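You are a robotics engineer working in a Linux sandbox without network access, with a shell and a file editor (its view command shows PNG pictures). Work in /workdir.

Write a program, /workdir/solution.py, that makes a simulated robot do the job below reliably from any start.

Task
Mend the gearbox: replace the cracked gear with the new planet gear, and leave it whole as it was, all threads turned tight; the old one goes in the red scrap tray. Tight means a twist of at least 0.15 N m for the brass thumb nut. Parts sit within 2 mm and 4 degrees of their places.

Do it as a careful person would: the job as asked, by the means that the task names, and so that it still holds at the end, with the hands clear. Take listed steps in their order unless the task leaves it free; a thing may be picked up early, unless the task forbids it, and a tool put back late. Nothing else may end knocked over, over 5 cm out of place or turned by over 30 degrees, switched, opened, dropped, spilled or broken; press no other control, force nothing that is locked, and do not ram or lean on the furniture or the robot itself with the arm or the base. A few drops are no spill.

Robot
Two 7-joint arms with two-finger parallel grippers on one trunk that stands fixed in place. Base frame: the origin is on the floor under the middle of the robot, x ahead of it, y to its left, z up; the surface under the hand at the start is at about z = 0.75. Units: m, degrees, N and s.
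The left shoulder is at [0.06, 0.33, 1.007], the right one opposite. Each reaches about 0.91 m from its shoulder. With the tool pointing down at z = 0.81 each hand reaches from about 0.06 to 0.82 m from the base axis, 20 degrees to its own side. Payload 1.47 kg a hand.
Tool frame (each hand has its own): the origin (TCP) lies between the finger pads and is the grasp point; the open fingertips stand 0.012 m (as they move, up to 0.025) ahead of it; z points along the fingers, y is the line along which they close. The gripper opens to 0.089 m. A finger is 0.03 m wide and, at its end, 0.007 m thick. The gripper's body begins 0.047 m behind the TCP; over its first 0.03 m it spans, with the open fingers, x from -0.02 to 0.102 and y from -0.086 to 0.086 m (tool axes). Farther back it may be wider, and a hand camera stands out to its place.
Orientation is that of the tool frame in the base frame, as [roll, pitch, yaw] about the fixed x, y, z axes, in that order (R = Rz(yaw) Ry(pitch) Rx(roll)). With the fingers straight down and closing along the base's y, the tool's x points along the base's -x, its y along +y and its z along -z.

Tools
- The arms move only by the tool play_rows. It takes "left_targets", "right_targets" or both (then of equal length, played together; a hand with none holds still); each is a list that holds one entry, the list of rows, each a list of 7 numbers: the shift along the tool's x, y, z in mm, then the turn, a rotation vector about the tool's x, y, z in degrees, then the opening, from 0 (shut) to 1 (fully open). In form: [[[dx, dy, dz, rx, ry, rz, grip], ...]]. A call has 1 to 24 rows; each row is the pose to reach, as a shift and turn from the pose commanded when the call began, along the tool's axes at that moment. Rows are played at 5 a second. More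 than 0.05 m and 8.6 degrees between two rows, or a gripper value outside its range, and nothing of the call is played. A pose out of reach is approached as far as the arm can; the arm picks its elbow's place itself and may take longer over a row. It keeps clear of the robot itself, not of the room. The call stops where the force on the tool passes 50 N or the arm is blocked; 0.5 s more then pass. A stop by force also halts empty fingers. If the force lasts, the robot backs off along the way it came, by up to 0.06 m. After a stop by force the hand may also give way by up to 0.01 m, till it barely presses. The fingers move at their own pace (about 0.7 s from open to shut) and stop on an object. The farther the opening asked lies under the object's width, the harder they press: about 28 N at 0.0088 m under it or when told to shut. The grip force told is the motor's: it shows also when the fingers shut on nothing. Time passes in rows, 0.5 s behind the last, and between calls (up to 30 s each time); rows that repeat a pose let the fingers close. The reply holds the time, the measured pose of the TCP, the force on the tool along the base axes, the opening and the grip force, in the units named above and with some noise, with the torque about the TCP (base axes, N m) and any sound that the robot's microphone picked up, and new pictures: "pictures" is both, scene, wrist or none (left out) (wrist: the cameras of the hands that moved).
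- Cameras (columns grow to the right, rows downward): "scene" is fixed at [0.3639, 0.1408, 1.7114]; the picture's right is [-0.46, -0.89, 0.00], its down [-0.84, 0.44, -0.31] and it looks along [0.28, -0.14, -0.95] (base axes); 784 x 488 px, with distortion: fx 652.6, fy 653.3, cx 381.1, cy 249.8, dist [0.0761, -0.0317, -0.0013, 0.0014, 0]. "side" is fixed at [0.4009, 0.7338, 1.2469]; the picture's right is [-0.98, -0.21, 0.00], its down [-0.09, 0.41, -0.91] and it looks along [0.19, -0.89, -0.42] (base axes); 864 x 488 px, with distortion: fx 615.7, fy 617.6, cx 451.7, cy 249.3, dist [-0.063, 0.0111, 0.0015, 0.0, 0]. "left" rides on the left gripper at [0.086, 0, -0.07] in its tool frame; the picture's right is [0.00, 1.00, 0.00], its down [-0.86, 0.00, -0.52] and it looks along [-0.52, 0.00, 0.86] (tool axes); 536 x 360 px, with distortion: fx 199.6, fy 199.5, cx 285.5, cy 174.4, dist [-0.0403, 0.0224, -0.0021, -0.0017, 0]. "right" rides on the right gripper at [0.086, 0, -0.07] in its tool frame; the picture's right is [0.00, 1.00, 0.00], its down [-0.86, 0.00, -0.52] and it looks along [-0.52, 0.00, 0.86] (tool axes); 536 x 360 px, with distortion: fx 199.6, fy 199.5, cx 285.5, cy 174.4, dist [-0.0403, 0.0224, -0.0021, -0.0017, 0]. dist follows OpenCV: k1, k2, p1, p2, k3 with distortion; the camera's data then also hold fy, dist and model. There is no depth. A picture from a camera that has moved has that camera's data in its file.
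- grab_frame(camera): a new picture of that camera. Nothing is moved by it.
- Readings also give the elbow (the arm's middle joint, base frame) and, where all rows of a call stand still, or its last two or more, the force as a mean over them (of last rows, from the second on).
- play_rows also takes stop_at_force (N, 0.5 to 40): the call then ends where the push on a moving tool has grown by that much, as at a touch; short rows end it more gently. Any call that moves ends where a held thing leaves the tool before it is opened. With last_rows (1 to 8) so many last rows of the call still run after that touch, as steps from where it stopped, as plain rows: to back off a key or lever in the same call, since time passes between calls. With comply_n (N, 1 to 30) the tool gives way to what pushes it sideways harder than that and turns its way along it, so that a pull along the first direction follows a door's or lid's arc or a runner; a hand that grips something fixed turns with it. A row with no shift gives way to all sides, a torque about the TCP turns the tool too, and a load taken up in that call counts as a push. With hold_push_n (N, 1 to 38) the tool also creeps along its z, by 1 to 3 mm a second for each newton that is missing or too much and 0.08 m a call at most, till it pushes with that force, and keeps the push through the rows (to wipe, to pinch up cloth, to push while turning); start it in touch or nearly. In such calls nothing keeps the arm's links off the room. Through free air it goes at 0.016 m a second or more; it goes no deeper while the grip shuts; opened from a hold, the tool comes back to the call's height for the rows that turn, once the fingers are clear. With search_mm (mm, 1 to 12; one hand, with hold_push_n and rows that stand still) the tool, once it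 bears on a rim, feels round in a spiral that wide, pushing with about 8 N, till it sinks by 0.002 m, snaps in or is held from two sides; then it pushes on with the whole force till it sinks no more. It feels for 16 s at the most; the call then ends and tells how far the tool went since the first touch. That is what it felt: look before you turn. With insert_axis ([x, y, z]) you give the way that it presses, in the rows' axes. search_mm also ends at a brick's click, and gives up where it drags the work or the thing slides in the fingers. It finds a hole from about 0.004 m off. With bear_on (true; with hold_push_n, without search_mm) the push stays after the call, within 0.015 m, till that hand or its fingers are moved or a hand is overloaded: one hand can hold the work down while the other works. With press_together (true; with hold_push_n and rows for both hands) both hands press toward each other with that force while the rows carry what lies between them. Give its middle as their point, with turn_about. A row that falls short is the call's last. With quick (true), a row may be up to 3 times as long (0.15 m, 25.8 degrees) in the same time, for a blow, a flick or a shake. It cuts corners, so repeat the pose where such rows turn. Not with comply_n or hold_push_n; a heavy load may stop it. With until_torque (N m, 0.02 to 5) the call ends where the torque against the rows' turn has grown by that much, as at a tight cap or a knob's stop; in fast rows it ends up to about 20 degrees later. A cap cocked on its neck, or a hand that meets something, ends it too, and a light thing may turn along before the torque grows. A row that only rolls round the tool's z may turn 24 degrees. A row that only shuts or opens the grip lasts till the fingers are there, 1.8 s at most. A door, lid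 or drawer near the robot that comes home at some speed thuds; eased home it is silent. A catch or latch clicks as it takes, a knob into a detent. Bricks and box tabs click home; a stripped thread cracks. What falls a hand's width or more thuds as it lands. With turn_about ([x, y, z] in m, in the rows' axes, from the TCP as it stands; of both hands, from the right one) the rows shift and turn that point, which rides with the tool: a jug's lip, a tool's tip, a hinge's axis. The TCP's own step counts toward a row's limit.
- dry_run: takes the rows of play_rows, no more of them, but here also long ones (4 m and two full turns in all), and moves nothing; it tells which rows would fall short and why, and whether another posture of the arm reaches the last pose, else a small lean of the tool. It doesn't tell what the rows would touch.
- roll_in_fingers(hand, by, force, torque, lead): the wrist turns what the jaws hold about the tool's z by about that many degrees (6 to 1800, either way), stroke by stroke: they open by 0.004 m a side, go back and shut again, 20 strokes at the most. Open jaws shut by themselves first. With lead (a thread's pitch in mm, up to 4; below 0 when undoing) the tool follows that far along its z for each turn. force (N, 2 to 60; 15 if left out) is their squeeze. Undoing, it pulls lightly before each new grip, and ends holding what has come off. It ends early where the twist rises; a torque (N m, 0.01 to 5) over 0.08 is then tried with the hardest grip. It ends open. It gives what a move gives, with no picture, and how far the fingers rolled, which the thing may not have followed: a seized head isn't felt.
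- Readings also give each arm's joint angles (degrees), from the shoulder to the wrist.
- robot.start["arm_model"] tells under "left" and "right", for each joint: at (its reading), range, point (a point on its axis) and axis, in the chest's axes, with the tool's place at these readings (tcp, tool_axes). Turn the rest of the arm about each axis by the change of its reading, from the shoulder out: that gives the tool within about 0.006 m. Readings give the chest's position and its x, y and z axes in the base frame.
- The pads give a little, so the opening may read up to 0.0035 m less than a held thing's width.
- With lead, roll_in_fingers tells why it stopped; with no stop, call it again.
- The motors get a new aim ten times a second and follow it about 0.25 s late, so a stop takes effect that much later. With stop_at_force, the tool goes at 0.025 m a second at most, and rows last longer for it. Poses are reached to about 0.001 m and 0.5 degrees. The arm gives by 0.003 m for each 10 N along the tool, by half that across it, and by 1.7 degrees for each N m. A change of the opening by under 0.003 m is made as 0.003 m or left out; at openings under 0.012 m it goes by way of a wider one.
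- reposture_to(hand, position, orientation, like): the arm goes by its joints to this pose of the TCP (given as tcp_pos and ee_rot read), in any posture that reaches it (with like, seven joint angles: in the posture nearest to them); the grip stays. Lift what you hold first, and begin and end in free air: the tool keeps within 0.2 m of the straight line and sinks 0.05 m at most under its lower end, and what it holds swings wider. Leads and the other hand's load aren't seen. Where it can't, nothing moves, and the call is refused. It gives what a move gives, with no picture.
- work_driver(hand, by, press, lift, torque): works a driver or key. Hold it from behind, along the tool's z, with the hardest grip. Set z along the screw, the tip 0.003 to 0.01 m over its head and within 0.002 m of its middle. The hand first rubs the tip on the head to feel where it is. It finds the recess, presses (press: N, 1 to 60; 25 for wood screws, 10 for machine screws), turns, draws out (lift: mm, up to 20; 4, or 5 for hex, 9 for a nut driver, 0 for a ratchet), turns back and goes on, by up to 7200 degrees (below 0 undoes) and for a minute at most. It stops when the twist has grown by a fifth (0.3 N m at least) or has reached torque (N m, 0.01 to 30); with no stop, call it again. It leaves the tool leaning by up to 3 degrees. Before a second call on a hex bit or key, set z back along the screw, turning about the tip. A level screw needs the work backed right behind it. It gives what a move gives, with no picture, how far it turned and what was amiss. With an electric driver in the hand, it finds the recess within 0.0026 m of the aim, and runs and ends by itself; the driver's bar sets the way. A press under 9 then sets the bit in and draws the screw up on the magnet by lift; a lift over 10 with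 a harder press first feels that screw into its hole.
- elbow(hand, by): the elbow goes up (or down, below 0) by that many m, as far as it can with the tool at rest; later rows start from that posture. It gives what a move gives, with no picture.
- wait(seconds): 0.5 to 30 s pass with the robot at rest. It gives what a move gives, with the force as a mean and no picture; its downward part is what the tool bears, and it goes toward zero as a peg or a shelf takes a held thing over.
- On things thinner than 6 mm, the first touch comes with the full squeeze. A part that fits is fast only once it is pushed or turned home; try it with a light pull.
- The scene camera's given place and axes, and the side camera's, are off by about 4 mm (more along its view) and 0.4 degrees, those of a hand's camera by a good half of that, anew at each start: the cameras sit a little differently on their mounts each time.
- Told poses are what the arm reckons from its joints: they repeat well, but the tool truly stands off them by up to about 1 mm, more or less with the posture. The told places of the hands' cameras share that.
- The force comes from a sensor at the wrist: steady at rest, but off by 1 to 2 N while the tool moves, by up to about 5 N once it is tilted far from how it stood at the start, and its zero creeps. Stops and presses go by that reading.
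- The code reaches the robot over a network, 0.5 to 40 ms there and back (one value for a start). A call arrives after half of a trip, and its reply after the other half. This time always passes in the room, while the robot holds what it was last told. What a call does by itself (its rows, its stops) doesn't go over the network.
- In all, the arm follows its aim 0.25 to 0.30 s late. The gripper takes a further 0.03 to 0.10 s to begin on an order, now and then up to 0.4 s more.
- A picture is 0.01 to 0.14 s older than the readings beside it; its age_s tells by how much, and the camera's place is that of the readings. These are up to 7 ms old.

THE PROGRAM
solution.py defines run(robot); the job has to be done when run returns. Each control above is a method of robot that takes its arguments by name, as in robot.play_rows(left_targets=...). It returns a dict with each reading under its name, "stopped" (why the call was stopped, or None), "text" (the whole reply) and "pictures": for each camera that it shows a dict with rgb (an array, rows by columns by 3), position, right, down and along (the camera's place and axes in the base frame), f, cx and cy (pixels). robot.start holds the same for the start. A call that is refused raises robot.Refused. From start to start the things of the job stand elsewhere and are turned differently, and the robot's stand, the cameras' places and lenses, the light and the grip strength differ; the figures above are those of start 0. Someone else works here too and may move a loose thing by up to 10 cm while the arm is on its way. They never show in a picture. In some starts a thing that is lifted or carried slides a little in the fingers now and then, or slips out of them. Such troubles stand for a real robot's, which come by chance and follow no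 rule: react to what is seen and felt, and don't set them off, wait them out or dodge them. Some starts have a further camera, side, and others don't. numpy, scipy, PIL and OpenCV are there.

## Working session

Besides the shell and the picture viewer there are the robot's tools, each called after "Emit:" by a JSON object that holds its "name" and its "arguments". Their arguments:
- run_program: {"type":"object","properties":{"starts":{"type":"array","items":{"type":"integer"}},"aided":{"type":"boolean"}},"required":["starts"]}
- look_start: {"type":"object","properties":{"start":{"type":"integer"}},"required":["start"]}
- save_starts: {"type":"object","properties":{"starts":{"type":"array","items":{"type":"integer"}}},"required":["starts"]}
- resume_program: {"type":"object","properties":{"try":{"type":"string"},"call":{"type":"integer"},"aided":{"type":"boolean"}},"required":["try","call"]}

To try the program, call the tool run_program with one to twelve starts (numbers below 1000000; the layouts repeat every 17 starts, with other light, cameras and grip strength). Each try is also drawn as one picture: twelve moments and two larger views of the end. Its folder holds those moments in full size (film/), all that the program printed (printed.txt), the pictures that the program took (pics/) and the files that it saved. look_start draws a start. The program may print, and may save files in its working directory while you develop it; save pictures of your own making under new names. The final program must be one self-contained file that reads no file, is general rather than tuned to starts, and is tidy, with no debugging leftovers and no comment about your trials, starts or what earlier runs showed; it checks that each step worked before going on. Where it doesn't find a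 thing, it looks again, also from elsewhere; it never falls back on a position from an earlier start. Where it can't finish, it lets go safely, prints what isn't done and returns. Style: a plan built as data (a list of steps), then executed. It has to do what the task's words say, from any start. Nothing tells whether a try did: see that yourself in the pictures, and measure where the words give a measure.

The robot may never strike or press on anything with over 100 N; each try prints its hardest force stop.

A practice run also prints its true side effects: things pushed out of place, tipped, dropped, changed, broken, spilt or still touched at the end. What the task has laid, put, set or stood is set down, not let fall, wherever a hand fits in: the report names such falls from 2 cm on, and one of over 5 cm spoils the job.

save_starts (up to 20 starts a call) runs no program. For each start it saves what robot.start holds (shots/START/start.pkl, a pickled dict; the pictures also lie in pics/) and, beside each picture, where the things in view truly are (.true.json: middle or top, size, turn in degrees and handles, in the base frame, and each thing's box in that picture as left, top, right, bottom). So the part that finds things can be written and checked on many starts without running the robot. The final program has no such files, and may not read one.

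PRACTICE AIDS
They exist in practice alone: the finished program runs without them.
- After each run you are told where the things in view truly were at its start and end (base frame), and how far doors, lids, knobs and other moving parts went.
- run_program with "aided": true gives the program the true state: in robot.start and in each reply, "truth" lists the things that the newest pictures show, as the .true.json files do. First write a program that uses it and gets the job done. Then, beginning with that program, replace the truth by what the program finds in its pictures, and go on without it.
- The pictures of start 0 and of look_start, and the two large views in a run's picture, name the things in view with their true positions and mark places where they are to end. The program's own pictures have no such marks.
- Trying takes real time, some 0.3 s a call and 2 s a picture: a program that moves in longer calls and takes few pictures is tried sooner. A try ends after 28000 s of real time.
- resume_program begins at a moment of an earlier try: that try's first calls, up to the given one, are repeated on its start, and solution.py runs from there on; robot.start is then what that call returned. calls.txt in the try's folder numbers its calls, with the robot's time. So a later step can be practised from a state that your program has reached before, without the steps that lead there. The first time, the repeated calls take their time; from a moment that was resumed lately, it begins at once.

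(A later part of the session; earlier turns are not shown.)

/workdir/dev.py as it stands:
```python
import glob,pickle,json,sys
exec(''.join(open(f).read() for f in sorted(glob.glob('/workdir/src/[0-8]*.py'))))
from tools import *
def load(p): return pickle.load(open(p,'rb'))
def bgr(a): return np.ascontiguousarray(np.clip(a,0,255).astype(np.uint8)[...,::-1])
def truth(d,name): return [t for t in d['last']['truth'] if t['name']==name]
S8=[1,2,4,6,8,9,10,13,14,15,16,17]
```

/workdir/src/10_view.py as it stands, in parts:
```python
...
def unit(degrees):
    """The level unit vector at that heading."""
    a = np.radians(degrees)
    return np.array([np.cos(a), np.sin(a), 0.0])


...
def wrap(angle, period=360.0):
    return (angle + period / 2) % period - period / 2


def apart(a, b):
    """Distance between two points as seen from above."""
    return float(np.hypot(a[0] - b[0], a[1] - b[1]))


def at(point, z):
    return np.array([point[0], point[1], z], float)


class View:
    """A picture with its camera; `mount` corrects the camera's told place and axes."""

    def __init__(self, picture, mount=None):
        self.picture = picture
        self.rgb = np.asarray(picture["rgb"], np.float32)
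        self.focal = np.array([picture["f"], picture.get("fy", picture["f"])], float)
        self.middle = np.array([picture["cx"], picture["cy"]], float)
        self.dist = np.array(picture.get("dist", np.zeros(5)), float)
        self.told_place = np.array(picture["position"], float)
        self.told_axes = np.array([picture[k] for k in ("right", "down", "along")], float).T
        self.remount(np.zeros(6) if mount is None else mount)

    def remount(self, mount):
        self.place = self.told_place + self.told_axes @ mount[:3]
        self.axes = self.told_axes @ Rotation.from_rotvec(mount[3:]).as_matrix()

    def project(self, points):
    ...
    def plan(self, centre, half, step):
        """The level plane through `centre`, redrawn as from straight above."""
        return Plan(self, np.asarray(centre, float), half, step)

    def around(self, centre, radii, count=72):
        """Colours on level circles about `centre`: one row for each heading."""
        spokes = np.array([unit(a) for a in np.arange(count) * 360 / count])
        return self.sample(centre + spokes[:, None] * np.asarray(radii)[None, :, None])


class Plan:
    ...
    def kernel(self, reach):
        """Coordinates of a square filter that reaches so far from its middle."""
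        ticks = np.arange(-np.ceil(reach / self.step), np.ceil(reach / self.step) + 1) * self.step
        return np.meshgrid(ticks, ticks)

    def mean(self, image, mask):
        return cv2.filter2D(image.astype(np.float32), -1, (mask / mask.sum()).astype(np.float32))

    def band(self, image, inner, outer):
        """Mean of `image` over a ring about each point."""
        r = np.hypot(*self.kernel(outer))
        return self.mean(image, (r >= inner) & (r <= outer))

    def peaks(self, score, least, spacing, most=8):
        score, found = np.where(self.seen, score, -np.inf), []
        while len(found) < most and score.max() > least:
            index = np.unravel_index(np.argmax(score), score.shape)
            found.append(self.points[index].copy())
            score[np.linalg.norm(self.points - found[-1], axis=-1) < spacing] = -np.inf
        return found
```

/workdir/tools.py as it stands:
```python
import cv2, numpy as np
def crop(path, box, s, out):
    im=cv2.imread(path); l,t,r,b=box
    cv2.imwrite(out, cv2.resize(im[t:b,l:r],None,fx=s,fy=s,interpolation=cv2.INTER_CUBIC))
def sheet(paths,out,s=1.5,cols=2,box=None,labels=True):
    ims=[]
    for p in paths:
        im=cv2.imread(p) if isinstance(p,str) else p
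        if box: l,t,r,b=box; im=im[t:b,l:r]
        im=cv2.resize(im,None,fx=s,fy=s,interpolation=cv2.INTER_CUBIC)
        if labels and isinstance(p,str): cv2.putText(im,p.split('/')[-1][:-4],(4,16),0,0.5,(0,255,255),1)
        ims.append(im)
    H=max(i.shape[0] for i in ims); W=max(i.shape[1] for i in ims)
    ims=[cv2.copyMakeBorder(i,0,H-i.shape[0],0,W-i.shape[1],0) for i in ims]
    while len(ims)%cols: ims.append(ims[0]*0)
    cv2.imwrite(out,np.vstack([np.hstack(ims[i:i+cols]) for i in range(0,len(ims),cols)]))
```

View /workdir/v/a.png

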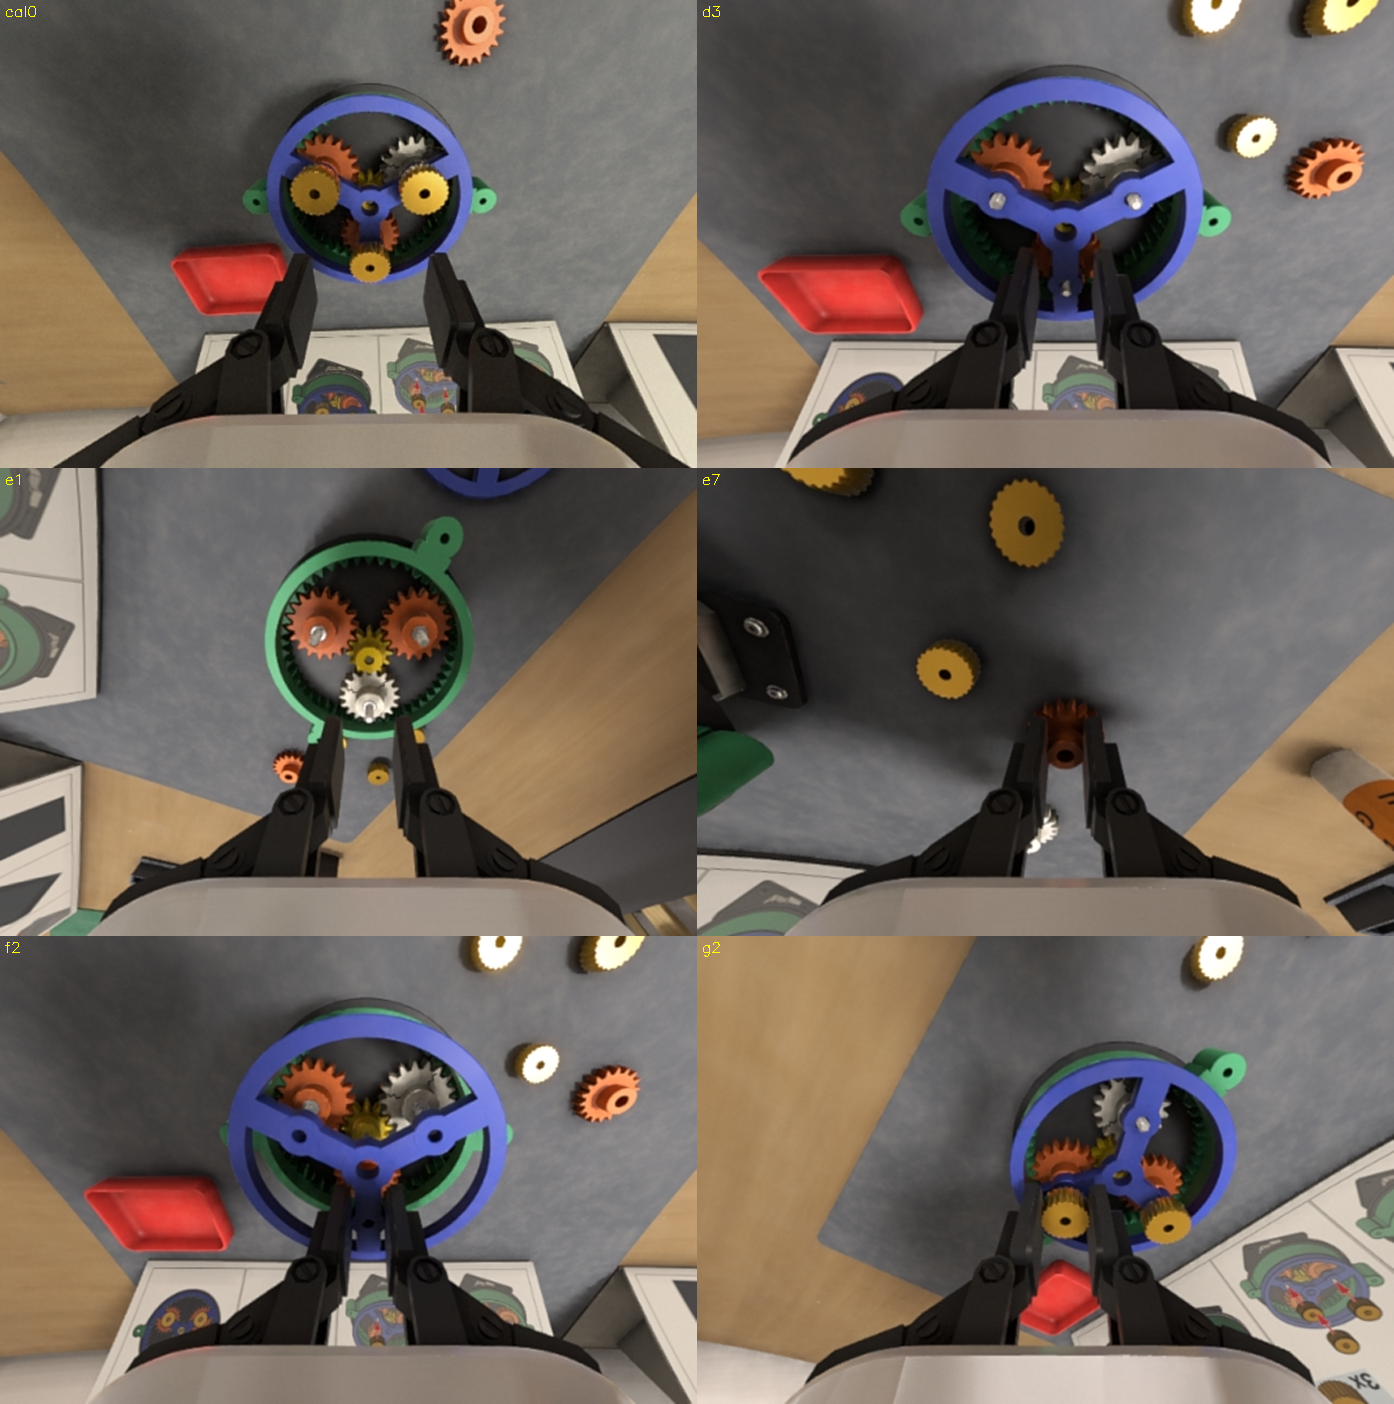

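```bash
cd /workdir && cat > t_col.py <<'E'
from dev import *
import collections
S=collections.defaultdict(list)
def things(d): return d['last']['truth']
def add(k,v,c,radii):
    col,seen=v.around(np.array(c),radii,24)
    if seen.all(): S[k].append(np.median(col.reshape(-1,3),0))
for f in sorted(glob.glob('runs/008_start*/*.pkl')):
    n=f.split('/')[-1]
    if not(n.startswith(('cal0','n0','n1_0','s0'))): continue
    d=load(f); v=View(d['pic']); tag=n[:2]
    for t in things(d):
        c=t.get('centre')
        if t['name']=='brass thumb nut' and tag in('ca','s0'): add('nut '+tag,v,at(c,.845),[.006,.007])
        if t['name']=='gearbox cover' and tag in('ca','s0'): add('cover '+tag,v,at(c,.83),[.052]); add('mat '+tag,v,at(c,.752),[.11]); add('wood '+tag,v,at(c,.752)+[-.17,0,0],[.01])
        if t['name']=='planet gear' and c[2]<.78 and tag!='ca': add('gear '+tag,v,at(c,.762),[.013])
        if t['name']=='red scrap tray' and tag in('s0','ca'): add('tray '+tag,v,at(c,.756),[.01])
for k in sorted(S):
    a=np.array(S[k],np.float32); h=cv2.cvtColor(a[None]/255,cv2.COLOR_RGB2HSV)[0]
    h[:,0]=wrap(h[:,0]) if 'cover' not in k else h[:,0]
    print(k,len(a),'H',np.round(np.percentile(h[:,0],[0,10,50,90,100])),'S',np.round(np.percentile(h[:,1],[0,10,50,90,100]),2),'V',np.round(np.percentile(h[:,2],[0,10,50,90,100]),2))
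d=load('shots/0/start.pkl'); print(d['arm_model']['left']); 
print({tuple(load(f'shots/{s}/start.pkl')['chest position']) for s in range(17)})
print({t['name'] for s in range(17) for f in glob.glob(f'shots/{s}/pics/*.true.json') for t in json.load(open(f))['things']})
E
python3 t_col.py
```

```text
cover ca 12 H [221. 229. 233. 240. 282.] S [0.21 0.29 0.47 0.5  0.56] V [0.42 0.5  0.65 0.71 0.77]
cover s0 12 H [  8. 218. 232. 235. 342.] S [0.04 0.08 0.43 0.52 0.55] V [0.26 0.35 0.52 0.84 0.87]
gear n0 12 H [19. 20. 22. 24. 27.] S [0.47 0.5  0.58 0.66 0.69] V [0.63 0.66 0.92 0.98 1.  ]
gear n1 12 H [-128.   17.   20.   22.   23.] S [0.36 0.44 0.64 0.7  0.7 ] V [0.25 0.45 0.83 0.96 0.97]
gear s0 12 H [13. 19. 21. 23. 37.] S [0.11 0.35 0.68 0.77 0.78] V [0.46 0.5  0.77 0.94 0.99]
mat s0 12 H [-176.   21.   38.  104.  111.] S [0.01 0.02 0.05 0.11 0.15] V [0.32 0.35 0.43 0.5  0.52]
nut ca 36 H [36. 37. 39. 42. 43.] S [0.67 0.72 0.76 0.8  0.81] V [0.52 0.54 0.69 0.88 0.96]
nut s0 36 H [-122.   31.   41.   49.   55.] S [0.07 0.37 0.7  0.74 0.75] V [0.32 0.41 0.74 1.   1.  ]
tray ca 12 H [ 3.  4.  4. 35. 38.] S [0.49 0.7  0.76 0.78 0.79] V [0.5  0.55 0.8  0.95 1.  ]
tray s0 6 H [4. 4. 4. 5. 5.] S [0.57 0.62 0.73 0.74 0.75] V [0.7  0.73 0.91 1.   1.  ]
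wood s0 12 H [30. 32. 35. 37. 37.] S [0.39 0.41 0.43 0.49 0.5 ] V [0.46 0.52 0.62 0.78 0.78]
{'at': [38.73, -18.42, -14.97, 120.66, -4.81, 77.24, -154.43], 'range': [[-175.0, 175.0], [-116.0, 118.0], [-175.0, 175.0], [-3.0, 181.0], [-175.0, 175.0], [-95.0, 178.0], [-175.0, 175.0]], 'point': [[0.06, 0.33, 0.0], [0.06, 0.33, 0.0], [-0.0122, 0.3879, 0.278], [0.0338, 0.3684, 0.294], [0.3533, 0.2228, 0.2936], [0.3533, 0.2228, 0.2936], [0.4219, 0.19, 0.1966]], 'axis': [[0.0, 0.0, -1.0], [0.6257, 0.7801, 0.0], [0.2466, -0.1977, -0.9487], [0.4133, 0.9069, -0.0816], [-0.8798, 0.4208, 0.2211], [0.4315, 0.9021, 0.0001], [0.0002, -0.0001, 1.0]], 'slides': [False, False, False, False, False, False, False], 'tcp': [0.4218, 0.19, 0.0468], 'tool_axes': [[-1.0, -0.0002, 0.0002], [-0.0002, 1.0, 0.0001], [-0.0002, 0.0001, -1.0]]}
{(-0.0, -0.0001, 1.007), (-0.0001, -0.0001, 1.0071), (-0.0003, -0.0001, 1.007), (-0.0001, -0.0001, 1.007), (0.0, 0.0, 1.0071), (-0.0, 0.0001, 1.0071), (0.0001, -0.0001, 1.007), (0.0, -0.0, 1.007), (-0.0, 0.0001, 1.0072), (0.0002, -0.0002, 1.0069), (0.0002, 0.0001, 1.007), (0.0, 0.0001, 1.007), (-0.0002, -0.0001, 1.0069), (0.0001, 0.0001, 1.0069), (0.0, -0.0002, 1.007), (0.0001, 0.0001, 1.007)}
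{'nozzle case', 'glue stick', 'scrap', 'brass thumb nut', 'cleaner bottle', 'planet gear', 'cracked gear', 'sun gear', 'ring gear', 'gearbox cover', 'grease pot', 'red scrap tray'}
```

```bash
cd /workdir && cat > src/00_head.py <<'E'
"""Mend the planetary gearbox: swap its cracked gear for the new one and close it up again.

The job is the list that `make_plan` builds; `run` works through it. Lengths are in metres, angles in degrees.
"""
import cv2
import numpy as np
from scipy.optimize import least_squares
from scipy.spatial.transform import Rotation

# The parts. Heights in the gearbox are counted from the surface that it stands on.
BENCH_Z = 0.752
PLATE_RADIUS, PLATE_TOP = 0.060, 0.049
RING_RADIUS, RING_TOP, EAR_CIRCLE, EAR_RADIUS = 0.056, 0.069, 0.065, 0.009
STUD_CIRCLE, STUD_RADIUS, STUD_TOP, PIN_TOP = 0.030, 0.0025, 0.083, 0.070
GEAR_RADIUS, GEAR_TEETH, TEETH_HEIGHT, GEAR_HEIGHT = 0.020, 18, 0.010, 0.020
HUB_RADIUS, BORE_RADIUS = 0.00885, 0.0042
COVER_HEIGHT, COVER_TOP, COVER_INNER, COVER_HOLE, COVER_EYE, SPOKE_WIDTH = 0.008, 0.078, 0.047, 0.0028, 0.0042, 0.0168
NUT_RADIUS, NUT_HEIGHT, NUT_HOLE, NUT_TOP, THREAD_PITCH = 0.0114, 0.015, 0.0022, 0.093, 0.0008
TRAY_SIZE, TRAY_HEIGHT, TRAY_FLOOR = (0.100, 0.075), 0.022, 0.003

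# Paints: hue, its spread, and the least saturation.
BLUE, GREEN, RED, ORANGE, BRASS = (232, 25, 0.22), (145, 35, 0.25), (3, 8, 0.45), (19, 8, 0.40), (43, 9, 0.52)

UP = np.array([0.0, 0.0, 1.0])

E
python3 - <<'E'
import re
s=open('/workdir/src/10_view.py').read()
s=s.replace('''        self.rgb = np.asarray(picture["rgb"], np.float32)
''','''        self.rgb = without_cast(np.asarray(picture["rgb"], np.float32))
''')
s=s.replace('''class View:''','''def without_cast(rgb):
    """The picture with its grey things made neutral."""
    high, low = rgb.max(-1), rgb.min(-1)
    grey = rgb[(high - low < 0.25 * high) & (high > 40) & (high < 240)]
    if len(grey) < 1000:
        return rgb
    cast = np.median(grey / grey.mean(-1, keepdims=True), 0)
    return np.where(rgb < 250, rgb / cast, rgb).clip(0, 255).astype(np.float32)


def painted(rgb, paint):
    """How well each pixel fits the paint, from 0 to 1."""
    hue, spread, least = paint
    h, s, v = cv2.split(cv2.cvtColor(rgb / 255, cv2.COLOR_RGB2HSV))
    return (2 * (1.25 - abs(wrap(h - hue)) / spread)).clip(0, 1) * (10 * (s - least)).clip(0, 1) * (v > 0.07)


def brightness(rgb):
    return np.log(rgb.mean(-1) + 8)


class View:''')
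open('/workdir/src/10_view.py','w').write(s)
E
cat > t_a.py <<'E'
from dev import *
ims=[]
for s in S8[:8]:
    d=load(f'runs/008_start{s}/cal0.pkl'); v=View(d['pic']); G=np.array(truth(d,'ring gear')[0]['centre'])
    ims.append(bgr(v.plan(at(G+.03*unit(120),.845),.016,.0002).rgb))
for s in S8[:8]:
    d=load(f'runs/008_start{s}/cal0.pkl'); v=View(d['pic']); G=np.array(truth(d,'ring gear')[0]['centre'])
    ims.append(bgr(v.plan(at(G,.830),.016,.0002).rgb))
for n in('n1_0','n2_0','n3_0'):
  for s in S8[:8]:
    try: d=load(f'runs/008_start{s}/{n}.pkl')
    except: ims.append(ims[0]*0); continue
    v=View(d['pic']); h='left' if np.linalg.norm(np.array(d['pic']['position'])-d['last']['left_tcp_pos'])<.12 else 'right'
    c=min(truth(d,'planet gear'),key=lambda t:apart(t['centre'],d['last'][h+'_tcp_pos']))['centre']
    ims.append(bgr(v.plan(at(c,c[2]+.01),.024,.0003).rgb))
sheet(ims,'v/a.png',s=1.1,cols=8)
E
python3 t_a.py
```

```text
(no output)
```

View /workdir/v/a.png

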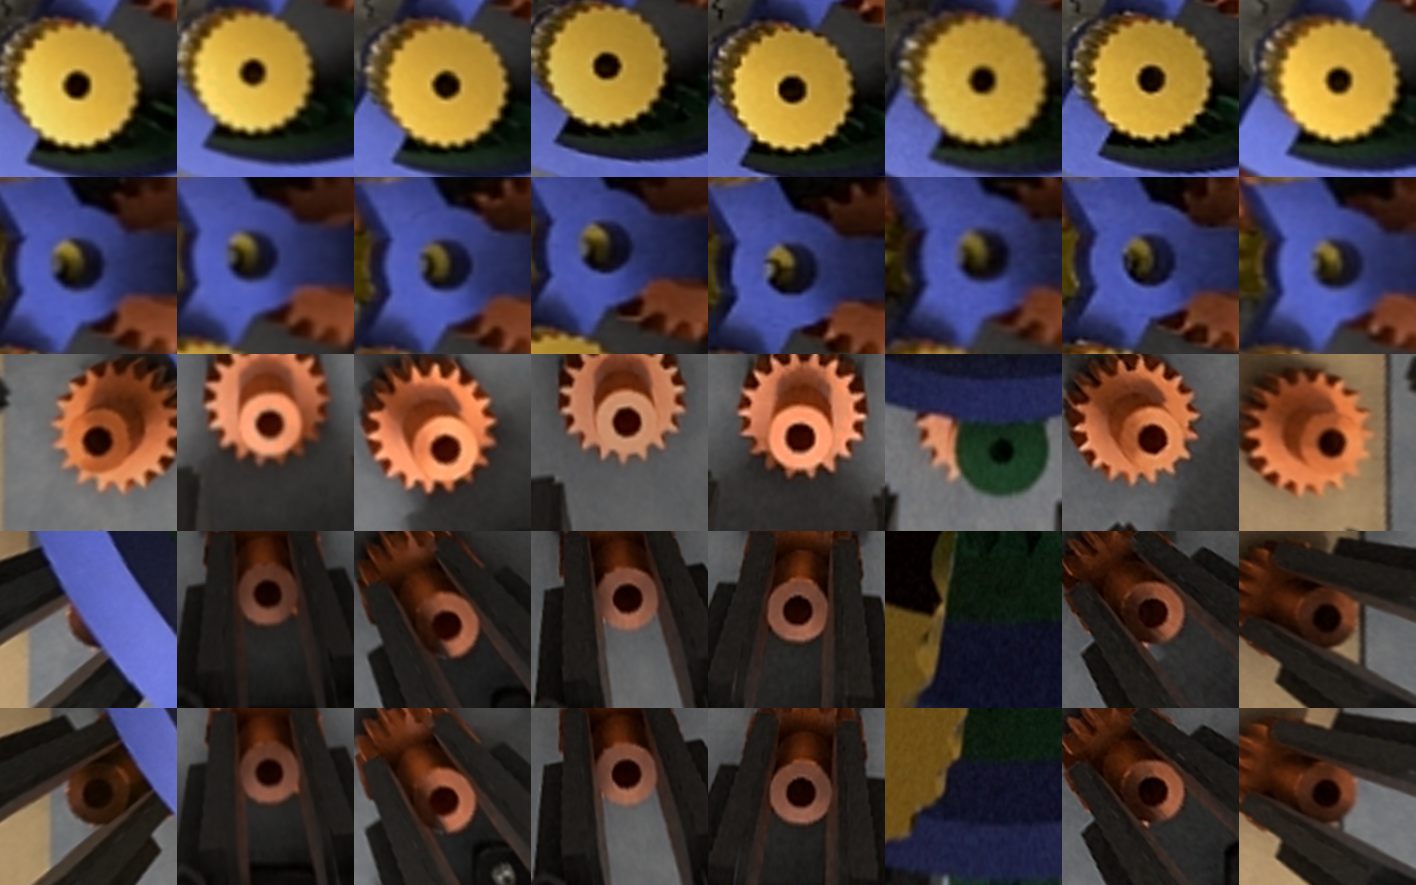

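```bash
cd /workdir && cat > src/20_find.py <<'E'

# ---------------------------------------------------------------- finding the parts in a picture

def find_hole(view, guess, radius, reach, rim=2.0):
    """The middle of the dark round hole within `reach` of `guess`, in its plane; None if there is none."""
    plan = view.plan(guess, reach + (rim + 0.5) * radius, radius / 14)
    light = brightness(plan.rgb)
    x, y = plan.kernel(rim * radius)
    r, bearing = np.hypot(x, y), np.arctan2(y, x)
    border = (r > 1.25 * radius) & (r < rim * radius)
    sides = [plan.mean(light, border & (np.cos(bearing - a) > 0.7)) for a in np.arange(6) * np.pi / 3]
    darker = np.sort(sides, 0)[:3].mean(0) - plan.band(light, 0, 0.8 * radius)
    darker[np.linalg.norm(plan.points - guess, axis=-1) > reach] = 0
    found = plan.peaks(darker, 0.2, 1.0, most=1)
    return fit_edge(view, found[0], radius, 0.6 * radius, brightness) if found else None


def fit_edge(view, centre, radius, slack, quality):
    """Fit a level circle to the place where `quality` rises outward; returns its middle."""
    radii, count = radius + np.linspace(-slack, slack, 25), 48
    spokes = np.array([unit(a)[:2] for a in np.arange(count) * 360 / count])
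    for _ in range(3):
        colours, seen = view.around(centre, radii, count)
        rise = np.diff(quality(colours), axis=1).clip(0) ** 2 * seen.all(1, keepdims=True) + 1e-12
        edge = rise @ (radii[1:] + radii[:-1]) / 2 / rise.sum(1)
        weight = np.sqrt(rise.sum(1) / np.median(rise.sum(1))).clip(0, 1)
        fit = least_squares(lambda q: weight * (spokes @ q[:2] + q[2] - edge) / slack, [0, 0, radius],
                            loss="soft_l1", f_scale=0.08, x_scale=slack)
        centre = centre + [*fit.x[:2], 0]
    return centre


def ripple(values, order):
    """Heading and strength of the pattern that repeats `order` times in values taken round a circle."""
    wave = np.mean(values * np.exp(2j * np.pi * order * np.arange(len(values)) / len(values)))
    return float(np.degrees(np.angle(wave)) / order), float(abs(wave))


def find_cover(view, centre, half):
    """Middle of the blue cover's top and the heading of a spoke, near `centre` and at its height."""
    plan = view.plan(centre, half + RING_RADIUS, 0.002)
    blue = painted(plan.rgb, BLUE) * plan.seen
    score = plan.band(blue, COVER_INNER + 0.001, RING_RADIUS - 0.001) - plan.band(blue, 0.064, 0.072)
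    for middle in plan.peaks(score - 0.4 * plan.band(blue, 0.016, 0.042), 0.3, 0.1, most=1):
        middle = fit_edge(view, middle, (COVER_INNER + RING_RADIUS) / 2 - 0.006, 0.008, lambda c: painted(c, BLUE))
        return middle
    return None


def studs_of(centre, turn):
    return [centre + STUD_CIRCLE * unit(turn + 120 * k) for k in range(3)]


def calibrate(views, holes, centre, turn):
    """Fit the hand camera's mount and the gearbox's place to the nut holes seen from several sides."""
    sightings = [(view, k, view.project(hole)) for view, found in zip(views, holes)
                 for k, hole in enumerate(found) if hole is not None]

    def misses(q):
        for view in views:
            view.remount(q[:6])
        studs = studs_of(q[6:9], q[9])
        pixels = [(view.project(studs[k]) - seen) / 0.3 for view, k, seen in sightings]
        return np.concatenate([*pixels, q[:3] / 0.003, q[3:6] / np.radians(0.25), [(q[8] - centre[2]) / 0.0005]])

    fit = least_squares(misses, [*np.zeros(6), *centre, turn], x_scale=[0.001] * 9 + [1.0])
    worst = 0.3 * abs(misses(fit.x)[:-7]).max()
    return fit.x[:6], fit.x[6:9], float(fit.x[9]), worst
E
cat > t_cal.py <<'E'
from dev import *
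import time
M={}
for s in S8:
    try: D=[load(f'runs/008_start{s}/cal{k}.pkl') for k in range(3)]
    except Exception as e: print(s,'none'); continue
    V=[View(d['pic']) for d in D]; G=at(truth(D[0],'ring gear')[0]['centre'],.845)
    t=time.time()
    H=[[find_hole(v,p,NUT_HOLE,.006) for p in studs_of(G+[.002,0,0],2)] for v in V]
    m,c,turn,w=calibrate(V,H,G,2); M[s]=m
    print(s,sum(h is not None for f in H for h in f),np.round(m[:3]*1000,1),np.round(np.degrees(m[3:]),2),np.round((c-G)*1000,2),round(turn,2),round(w,2),round(time.time()-t,2),D[0]['pic']['age_s'])
pickle.dump(M,open('mounts8.pkl','wb'))
E
python3 t_cal.py
```

```text
1 9 [ 0.6  1.8 -0.5] [-0.06  0.05  0.01] [ 0.18  0.5  -0.01] 0.14 0.26 0.18 0.028
2 9 [ 0.5  3.1 -4.3] [-0.06  0.16  0.05] [ 0.83 -1.05 -0.16] -0.03 0.6 0.19 0.027
4 9 [ 0.9 -1.  -2.5] [-0.06 -0.03 -0.03] [-0.55  0.97 -0.04] -0.14 0.54 0.17 0.109
6 9 [ 2.3  2.2 -2. ] [-0.23 -0.02  0.07] [ 0.37 -1.11 -0.08] 0.05 0.28 0.18 0.038
8 9 [-0.2  1.1 -1.5] [-0.24  0.    0.23] [ 0.72  0.57 -0.05] -0.11 0.28 0.18 0.035
9 9 [ 0.8 -0.9 -0.1] [ 0.03  0.14 -0.04] [-0.24 -0.18  0.16] -0.21 1.48 0.18 0.112
10 9 [ 1.9  0.5 -3.9] [-0.08  0.18 -0.04] [ 0.51  0.99 -0.11] -0.25 0.68 0.17 0.037
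13 8 [ 0.3  0.1 -6.3] [-0.07  0.    0.12] [ 1.56  0.02 -0.16] -0.62 0.42 0.18 0.041
14 9 [ 1.3  0.9 -2.5] [-0.14  0.06 -0.  ] [-0.22  0.56 -0.08] -0.2 0.74 0.18 0.046
15 9 [-1.7  1.7  4.1] [-0.02 -0.08 -0.14] [ 0.26 -0.89  0.06] 0.14 0.57 0.18 0.037
16 9 [-1.4  1.3 -3.2] [-0.09  0.03 -0.06] [-1.07 -0.38 -0.08] 0.11 0.31 0.18 0.034
17 9 [0.8 1.8 2.7] [-0.15  0.04 -0.03] [-0.72 -0.03  0.07] -0.17 0.53 0.18 0.075
```

```bash
cd /workdir && cat > t_gear.py <<'E'
from dev import *
M=load('mounts8.pkl')
def hand(d): return 'left' if np.linalg.norm(np.array(d['pic']['position'])-d['last']['left_tcp_pos'])<.12 else 'right'
for s in S8:
  for n in('n0','n1_0'):
    d=load(f'runs/008_start{s}/{n}.pkl'); v=View(d['pic'],M[s]); h=hand(d)
    t=min(truth(d,'planet gear'),key=lambda t:apart(t['centre'],d['last'][h+'_tcp_pos'])); c=np.array(t['centre'])
    b=find_hole(v,c+[0,0,.01],BORE_RADIUS,.004)
    if b is None: print(s,n,None); continue
    out=[]
    for dz in(.008,.009,.010,.011,.012,.013,.014):
        col,_=v.around(b-[0,0,dz],[.0175,.018,.0185,.019],144)
        out.append(ripple(painted(col,ORANGE).mean(1)*0+(col[...,0]-col[...,2]).mean(1)/np.percentile(col[...,0]-col[...,2],90),18))
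    print(s,n,np.round((b-c)[:2]*1000,1),[round(o[1],2) for o in out],round(wrap(out[4][0]-t['yaw'],20),1))
E
python3 t_gear.py
```

```text
1 n0 [0.7 0.7] [0.03, 0.04, 0.05, 0.06, 0.06, 0.06, 0.05] -0.4
1 n1_0 [0.2 0.5] [0.03, 0.07, 0.1, 0.11, 0.1, 0.07, 0.04] -0.2
2 n0 [ 1.3 -1. ] [0.02, 0.03, 0.04, 0.04, 0.05, 0.04, 0.04] -0.3
2 n1_0 [ 0.8 -0.8] [0.02, 0.05, 0.07, 0.08, 0.08, 0.06, 0.04] -0.6
4 n0 [-0.4  1.6] [0.04, 0.05, 0.06, 0.07, 0.07, 0.06, 0.05] 0.1
4 n1_0 [-0.3  1.7] [0.02, 0.06, 0.09, 0.11, 0.09, 0.06, 0.03] 0.2
6 n0 [ 0.4 -1.3] [0.03, 0.04, 0.05, 0.06, 0.06, 0.06, 0.05] 0.2
6 n1_0 [ 0.5 -1.8] [0.03, 0.06, 0.09, 0.11, 0.1, 0.08, 0.05] 0.1
8 n0 [1.  0.9] [0.04, 0.05, 0.06, 0.06, 0.07, 0.06, 0.06] -0.3
8 n1_0 [1.  0.9] [0.03, 0.06, 0.09, 0.1, 0.1, 0.07, 0.04] -0.3
9 n0 [ 0.6 -0.2] [0.01, 0.01, 0.01, 0.02, 0.02, 0.02, 0.02] -1.2
9 n1_0 [6.5 1.1] [0.0, 0.0, 0.0, 0.0, 0.0, 0.0, 0.01] 1.6
10 n0 [-0.5  1.1] [0.04, 0.05, 0.06, 0.07, 0.07, 0.07, 0.06] 0.6
10 n1_0 [-0.5  1.5] [0.03, 0.07, 0.1, 0.12, 0.1, 0.07, 0.04] 0.5
13 n0 [1.9 0.2] [0.03, 0.04, 0.05, 0.05, 0.05, 0.04, 0.03] -0.4
13 n1_0 [1.7 0.8] [0.03, 0.06, 0.08, 0.08, 0.07, 0.04, 0.02] -0.4
14 n0 [ 0.3 -0.6] [0.02, 0.03, 0.04, 0.05, 0.05, 0.05, 0.04] -0.2
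14 n1_0 [-0.  -0.6] [0.03, 0.07, 0.1, 0.11, 0.1, 0.07, 0.04] -0.5
15 n0 [ 0.3 -0.9] [0.03, 0.04, 0.05, 0.06, 0.06, 0.06, 0.05] -0.0
15 n1_0 [-0.  -0.5] [0.02, 0.05, 0.09, 0.11, 0.1, 0.07, 0.04] 0.0
16 n0 [-0.5  0.6] [0.03, 0.04, 0.05, 0.06, 0.06, 0.06, 0.05] -0.3
16 n1_0 [-1.   0.6] [0.02, 0.06, 0.09, 0.11, 0.1, 0.07, 0.04] -0.1
17 n0 [-1.3 -0.6] [0.03, 0.03, 0.04, 0.05, 0.06, 0.06, 0.06] -0.3
17 n1_0 [-0.6  0.7] [0.03, 0.07, 0.11, 0.13, 0.12, 0.09, 0.04] -0.5
```

```bash
cd /workdir && python3 -c "
from dev import *
ims=[]
for s in (0,12,7,2):
    d=load(f'shots/{s}/start.pkl'); v=View(d['pictures']['side']); im=bgr(v.rgb)
    T=json.load(open(glob.glob(f'shots/{s}/pics/*scene*.true.json')[0]))['things']
    G=np.array([t for t in T if t['name']=='ring gear'][0]['centre'])
    for dx,c in((.15,(0,255,0)),(.20,(0,255,255)),(.25,(0,0,255))):
        for z in (.752,.85,.95,1.017):
            a,b=v.project([[G[0]+dx,G[1]-.2,z],[G[0]+dx,G[1]+.2,z]]).astype(int)
            cv2.circle(im,tuple(map(int,a)),2,c,-1); cv2.circle(im,tuple(map(int,b)),3,c,-1)
    ims.append(im)
sheet(ims,'v/a.png',s=.85,cols=2)
"
```

```text
(no output)
```

View /workdir/v/a.png

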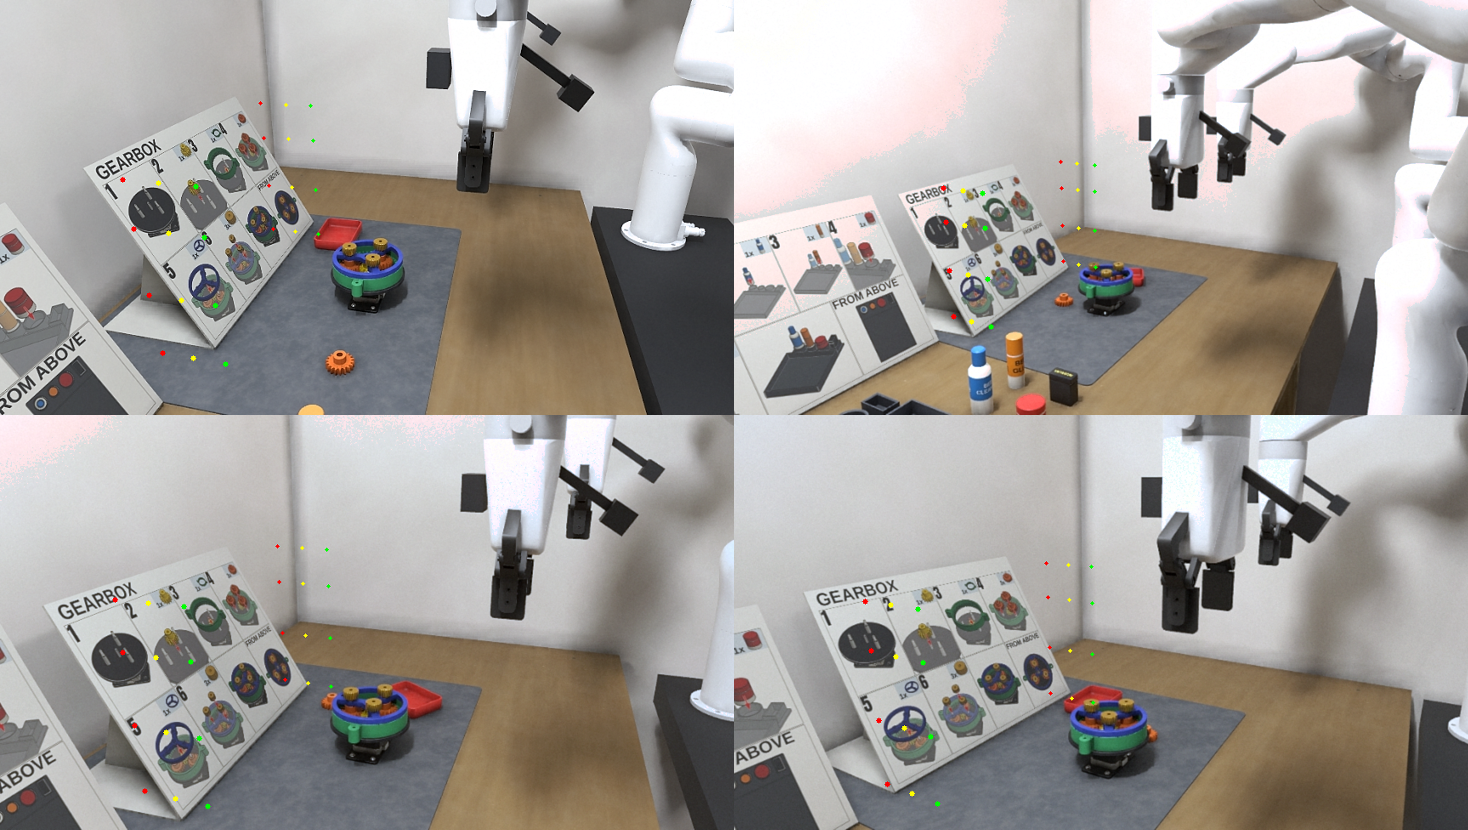

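```bash
cd /workdir && python3 - <<'E'
s=open('/workdir/src/10_view.py').read()
s=s.replace("return np.where(rgb < 250, rgb / cast, rgb).clip(0, 255).astype(np.float32)","return (rgb / cast).clip(0, 255).astype(np.float32)")
open('/workdir/src/10_view.py','w').write(s)
s=open('/workdir/src/00_head.py').read()
s=s.replace("0.020, 18, 0.010, 0.020","0.020, 18, 0.009, 0.020")
open('/workdir/src/00_head.py','w').write(s)
E
cat > t_a.py <<'E'
from dev import *
ims=[]
for f in ['007_start0/f0','007_start0/f1','007_start0/f2','007_start0/f3','007_start0/f5','005_start0/d3','005_start0/d4','005_start0/d5']:
    d=load(f'runs/{f}.pkl'); v=View(d['pic']); t=truth(d,'gearbox cover')[0]; c=np.array(t['centre'])
    ims.append(bgr(v.plan(at(c,c[2]+.004),.062,.00035).rgb)); print(f,t['centre'],t['yaw'])
for f in ['006_start0/e1','006_start0/e4','006_start0/e9','006_start0/e12']:
    d=load(f'runs/{f}.pkl'); v=View(d['pic'])
    ims.append(bgr(v.plan(np.array([.586,.03,.810]),.062,.00035).rgb))
sheet(ims,'v/a.png',s=1,cols=4)
E
python3 t_a.py
```

```text
007_start0/f0 [0.594, -0.121, 0.756] -90.0
007_start0/f1 [0.594, -0.121, 0.756] -89.0
007_start0/f2 [0.587, 0.031, 0.846] -90.0
007_start0/f3 [0.587, 0.03, 0.838] -90.0
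007_start0/f5 [0.586, 0.03, 0.826] -90.0
005_start0/d3 [0.586, 0.03, 0.826] -90.0
005_start0/d4 [0.586, 0.03, 0.826] -90.0
005_start0/d5 [0.585, 0.03, 0.863] -90.0
```

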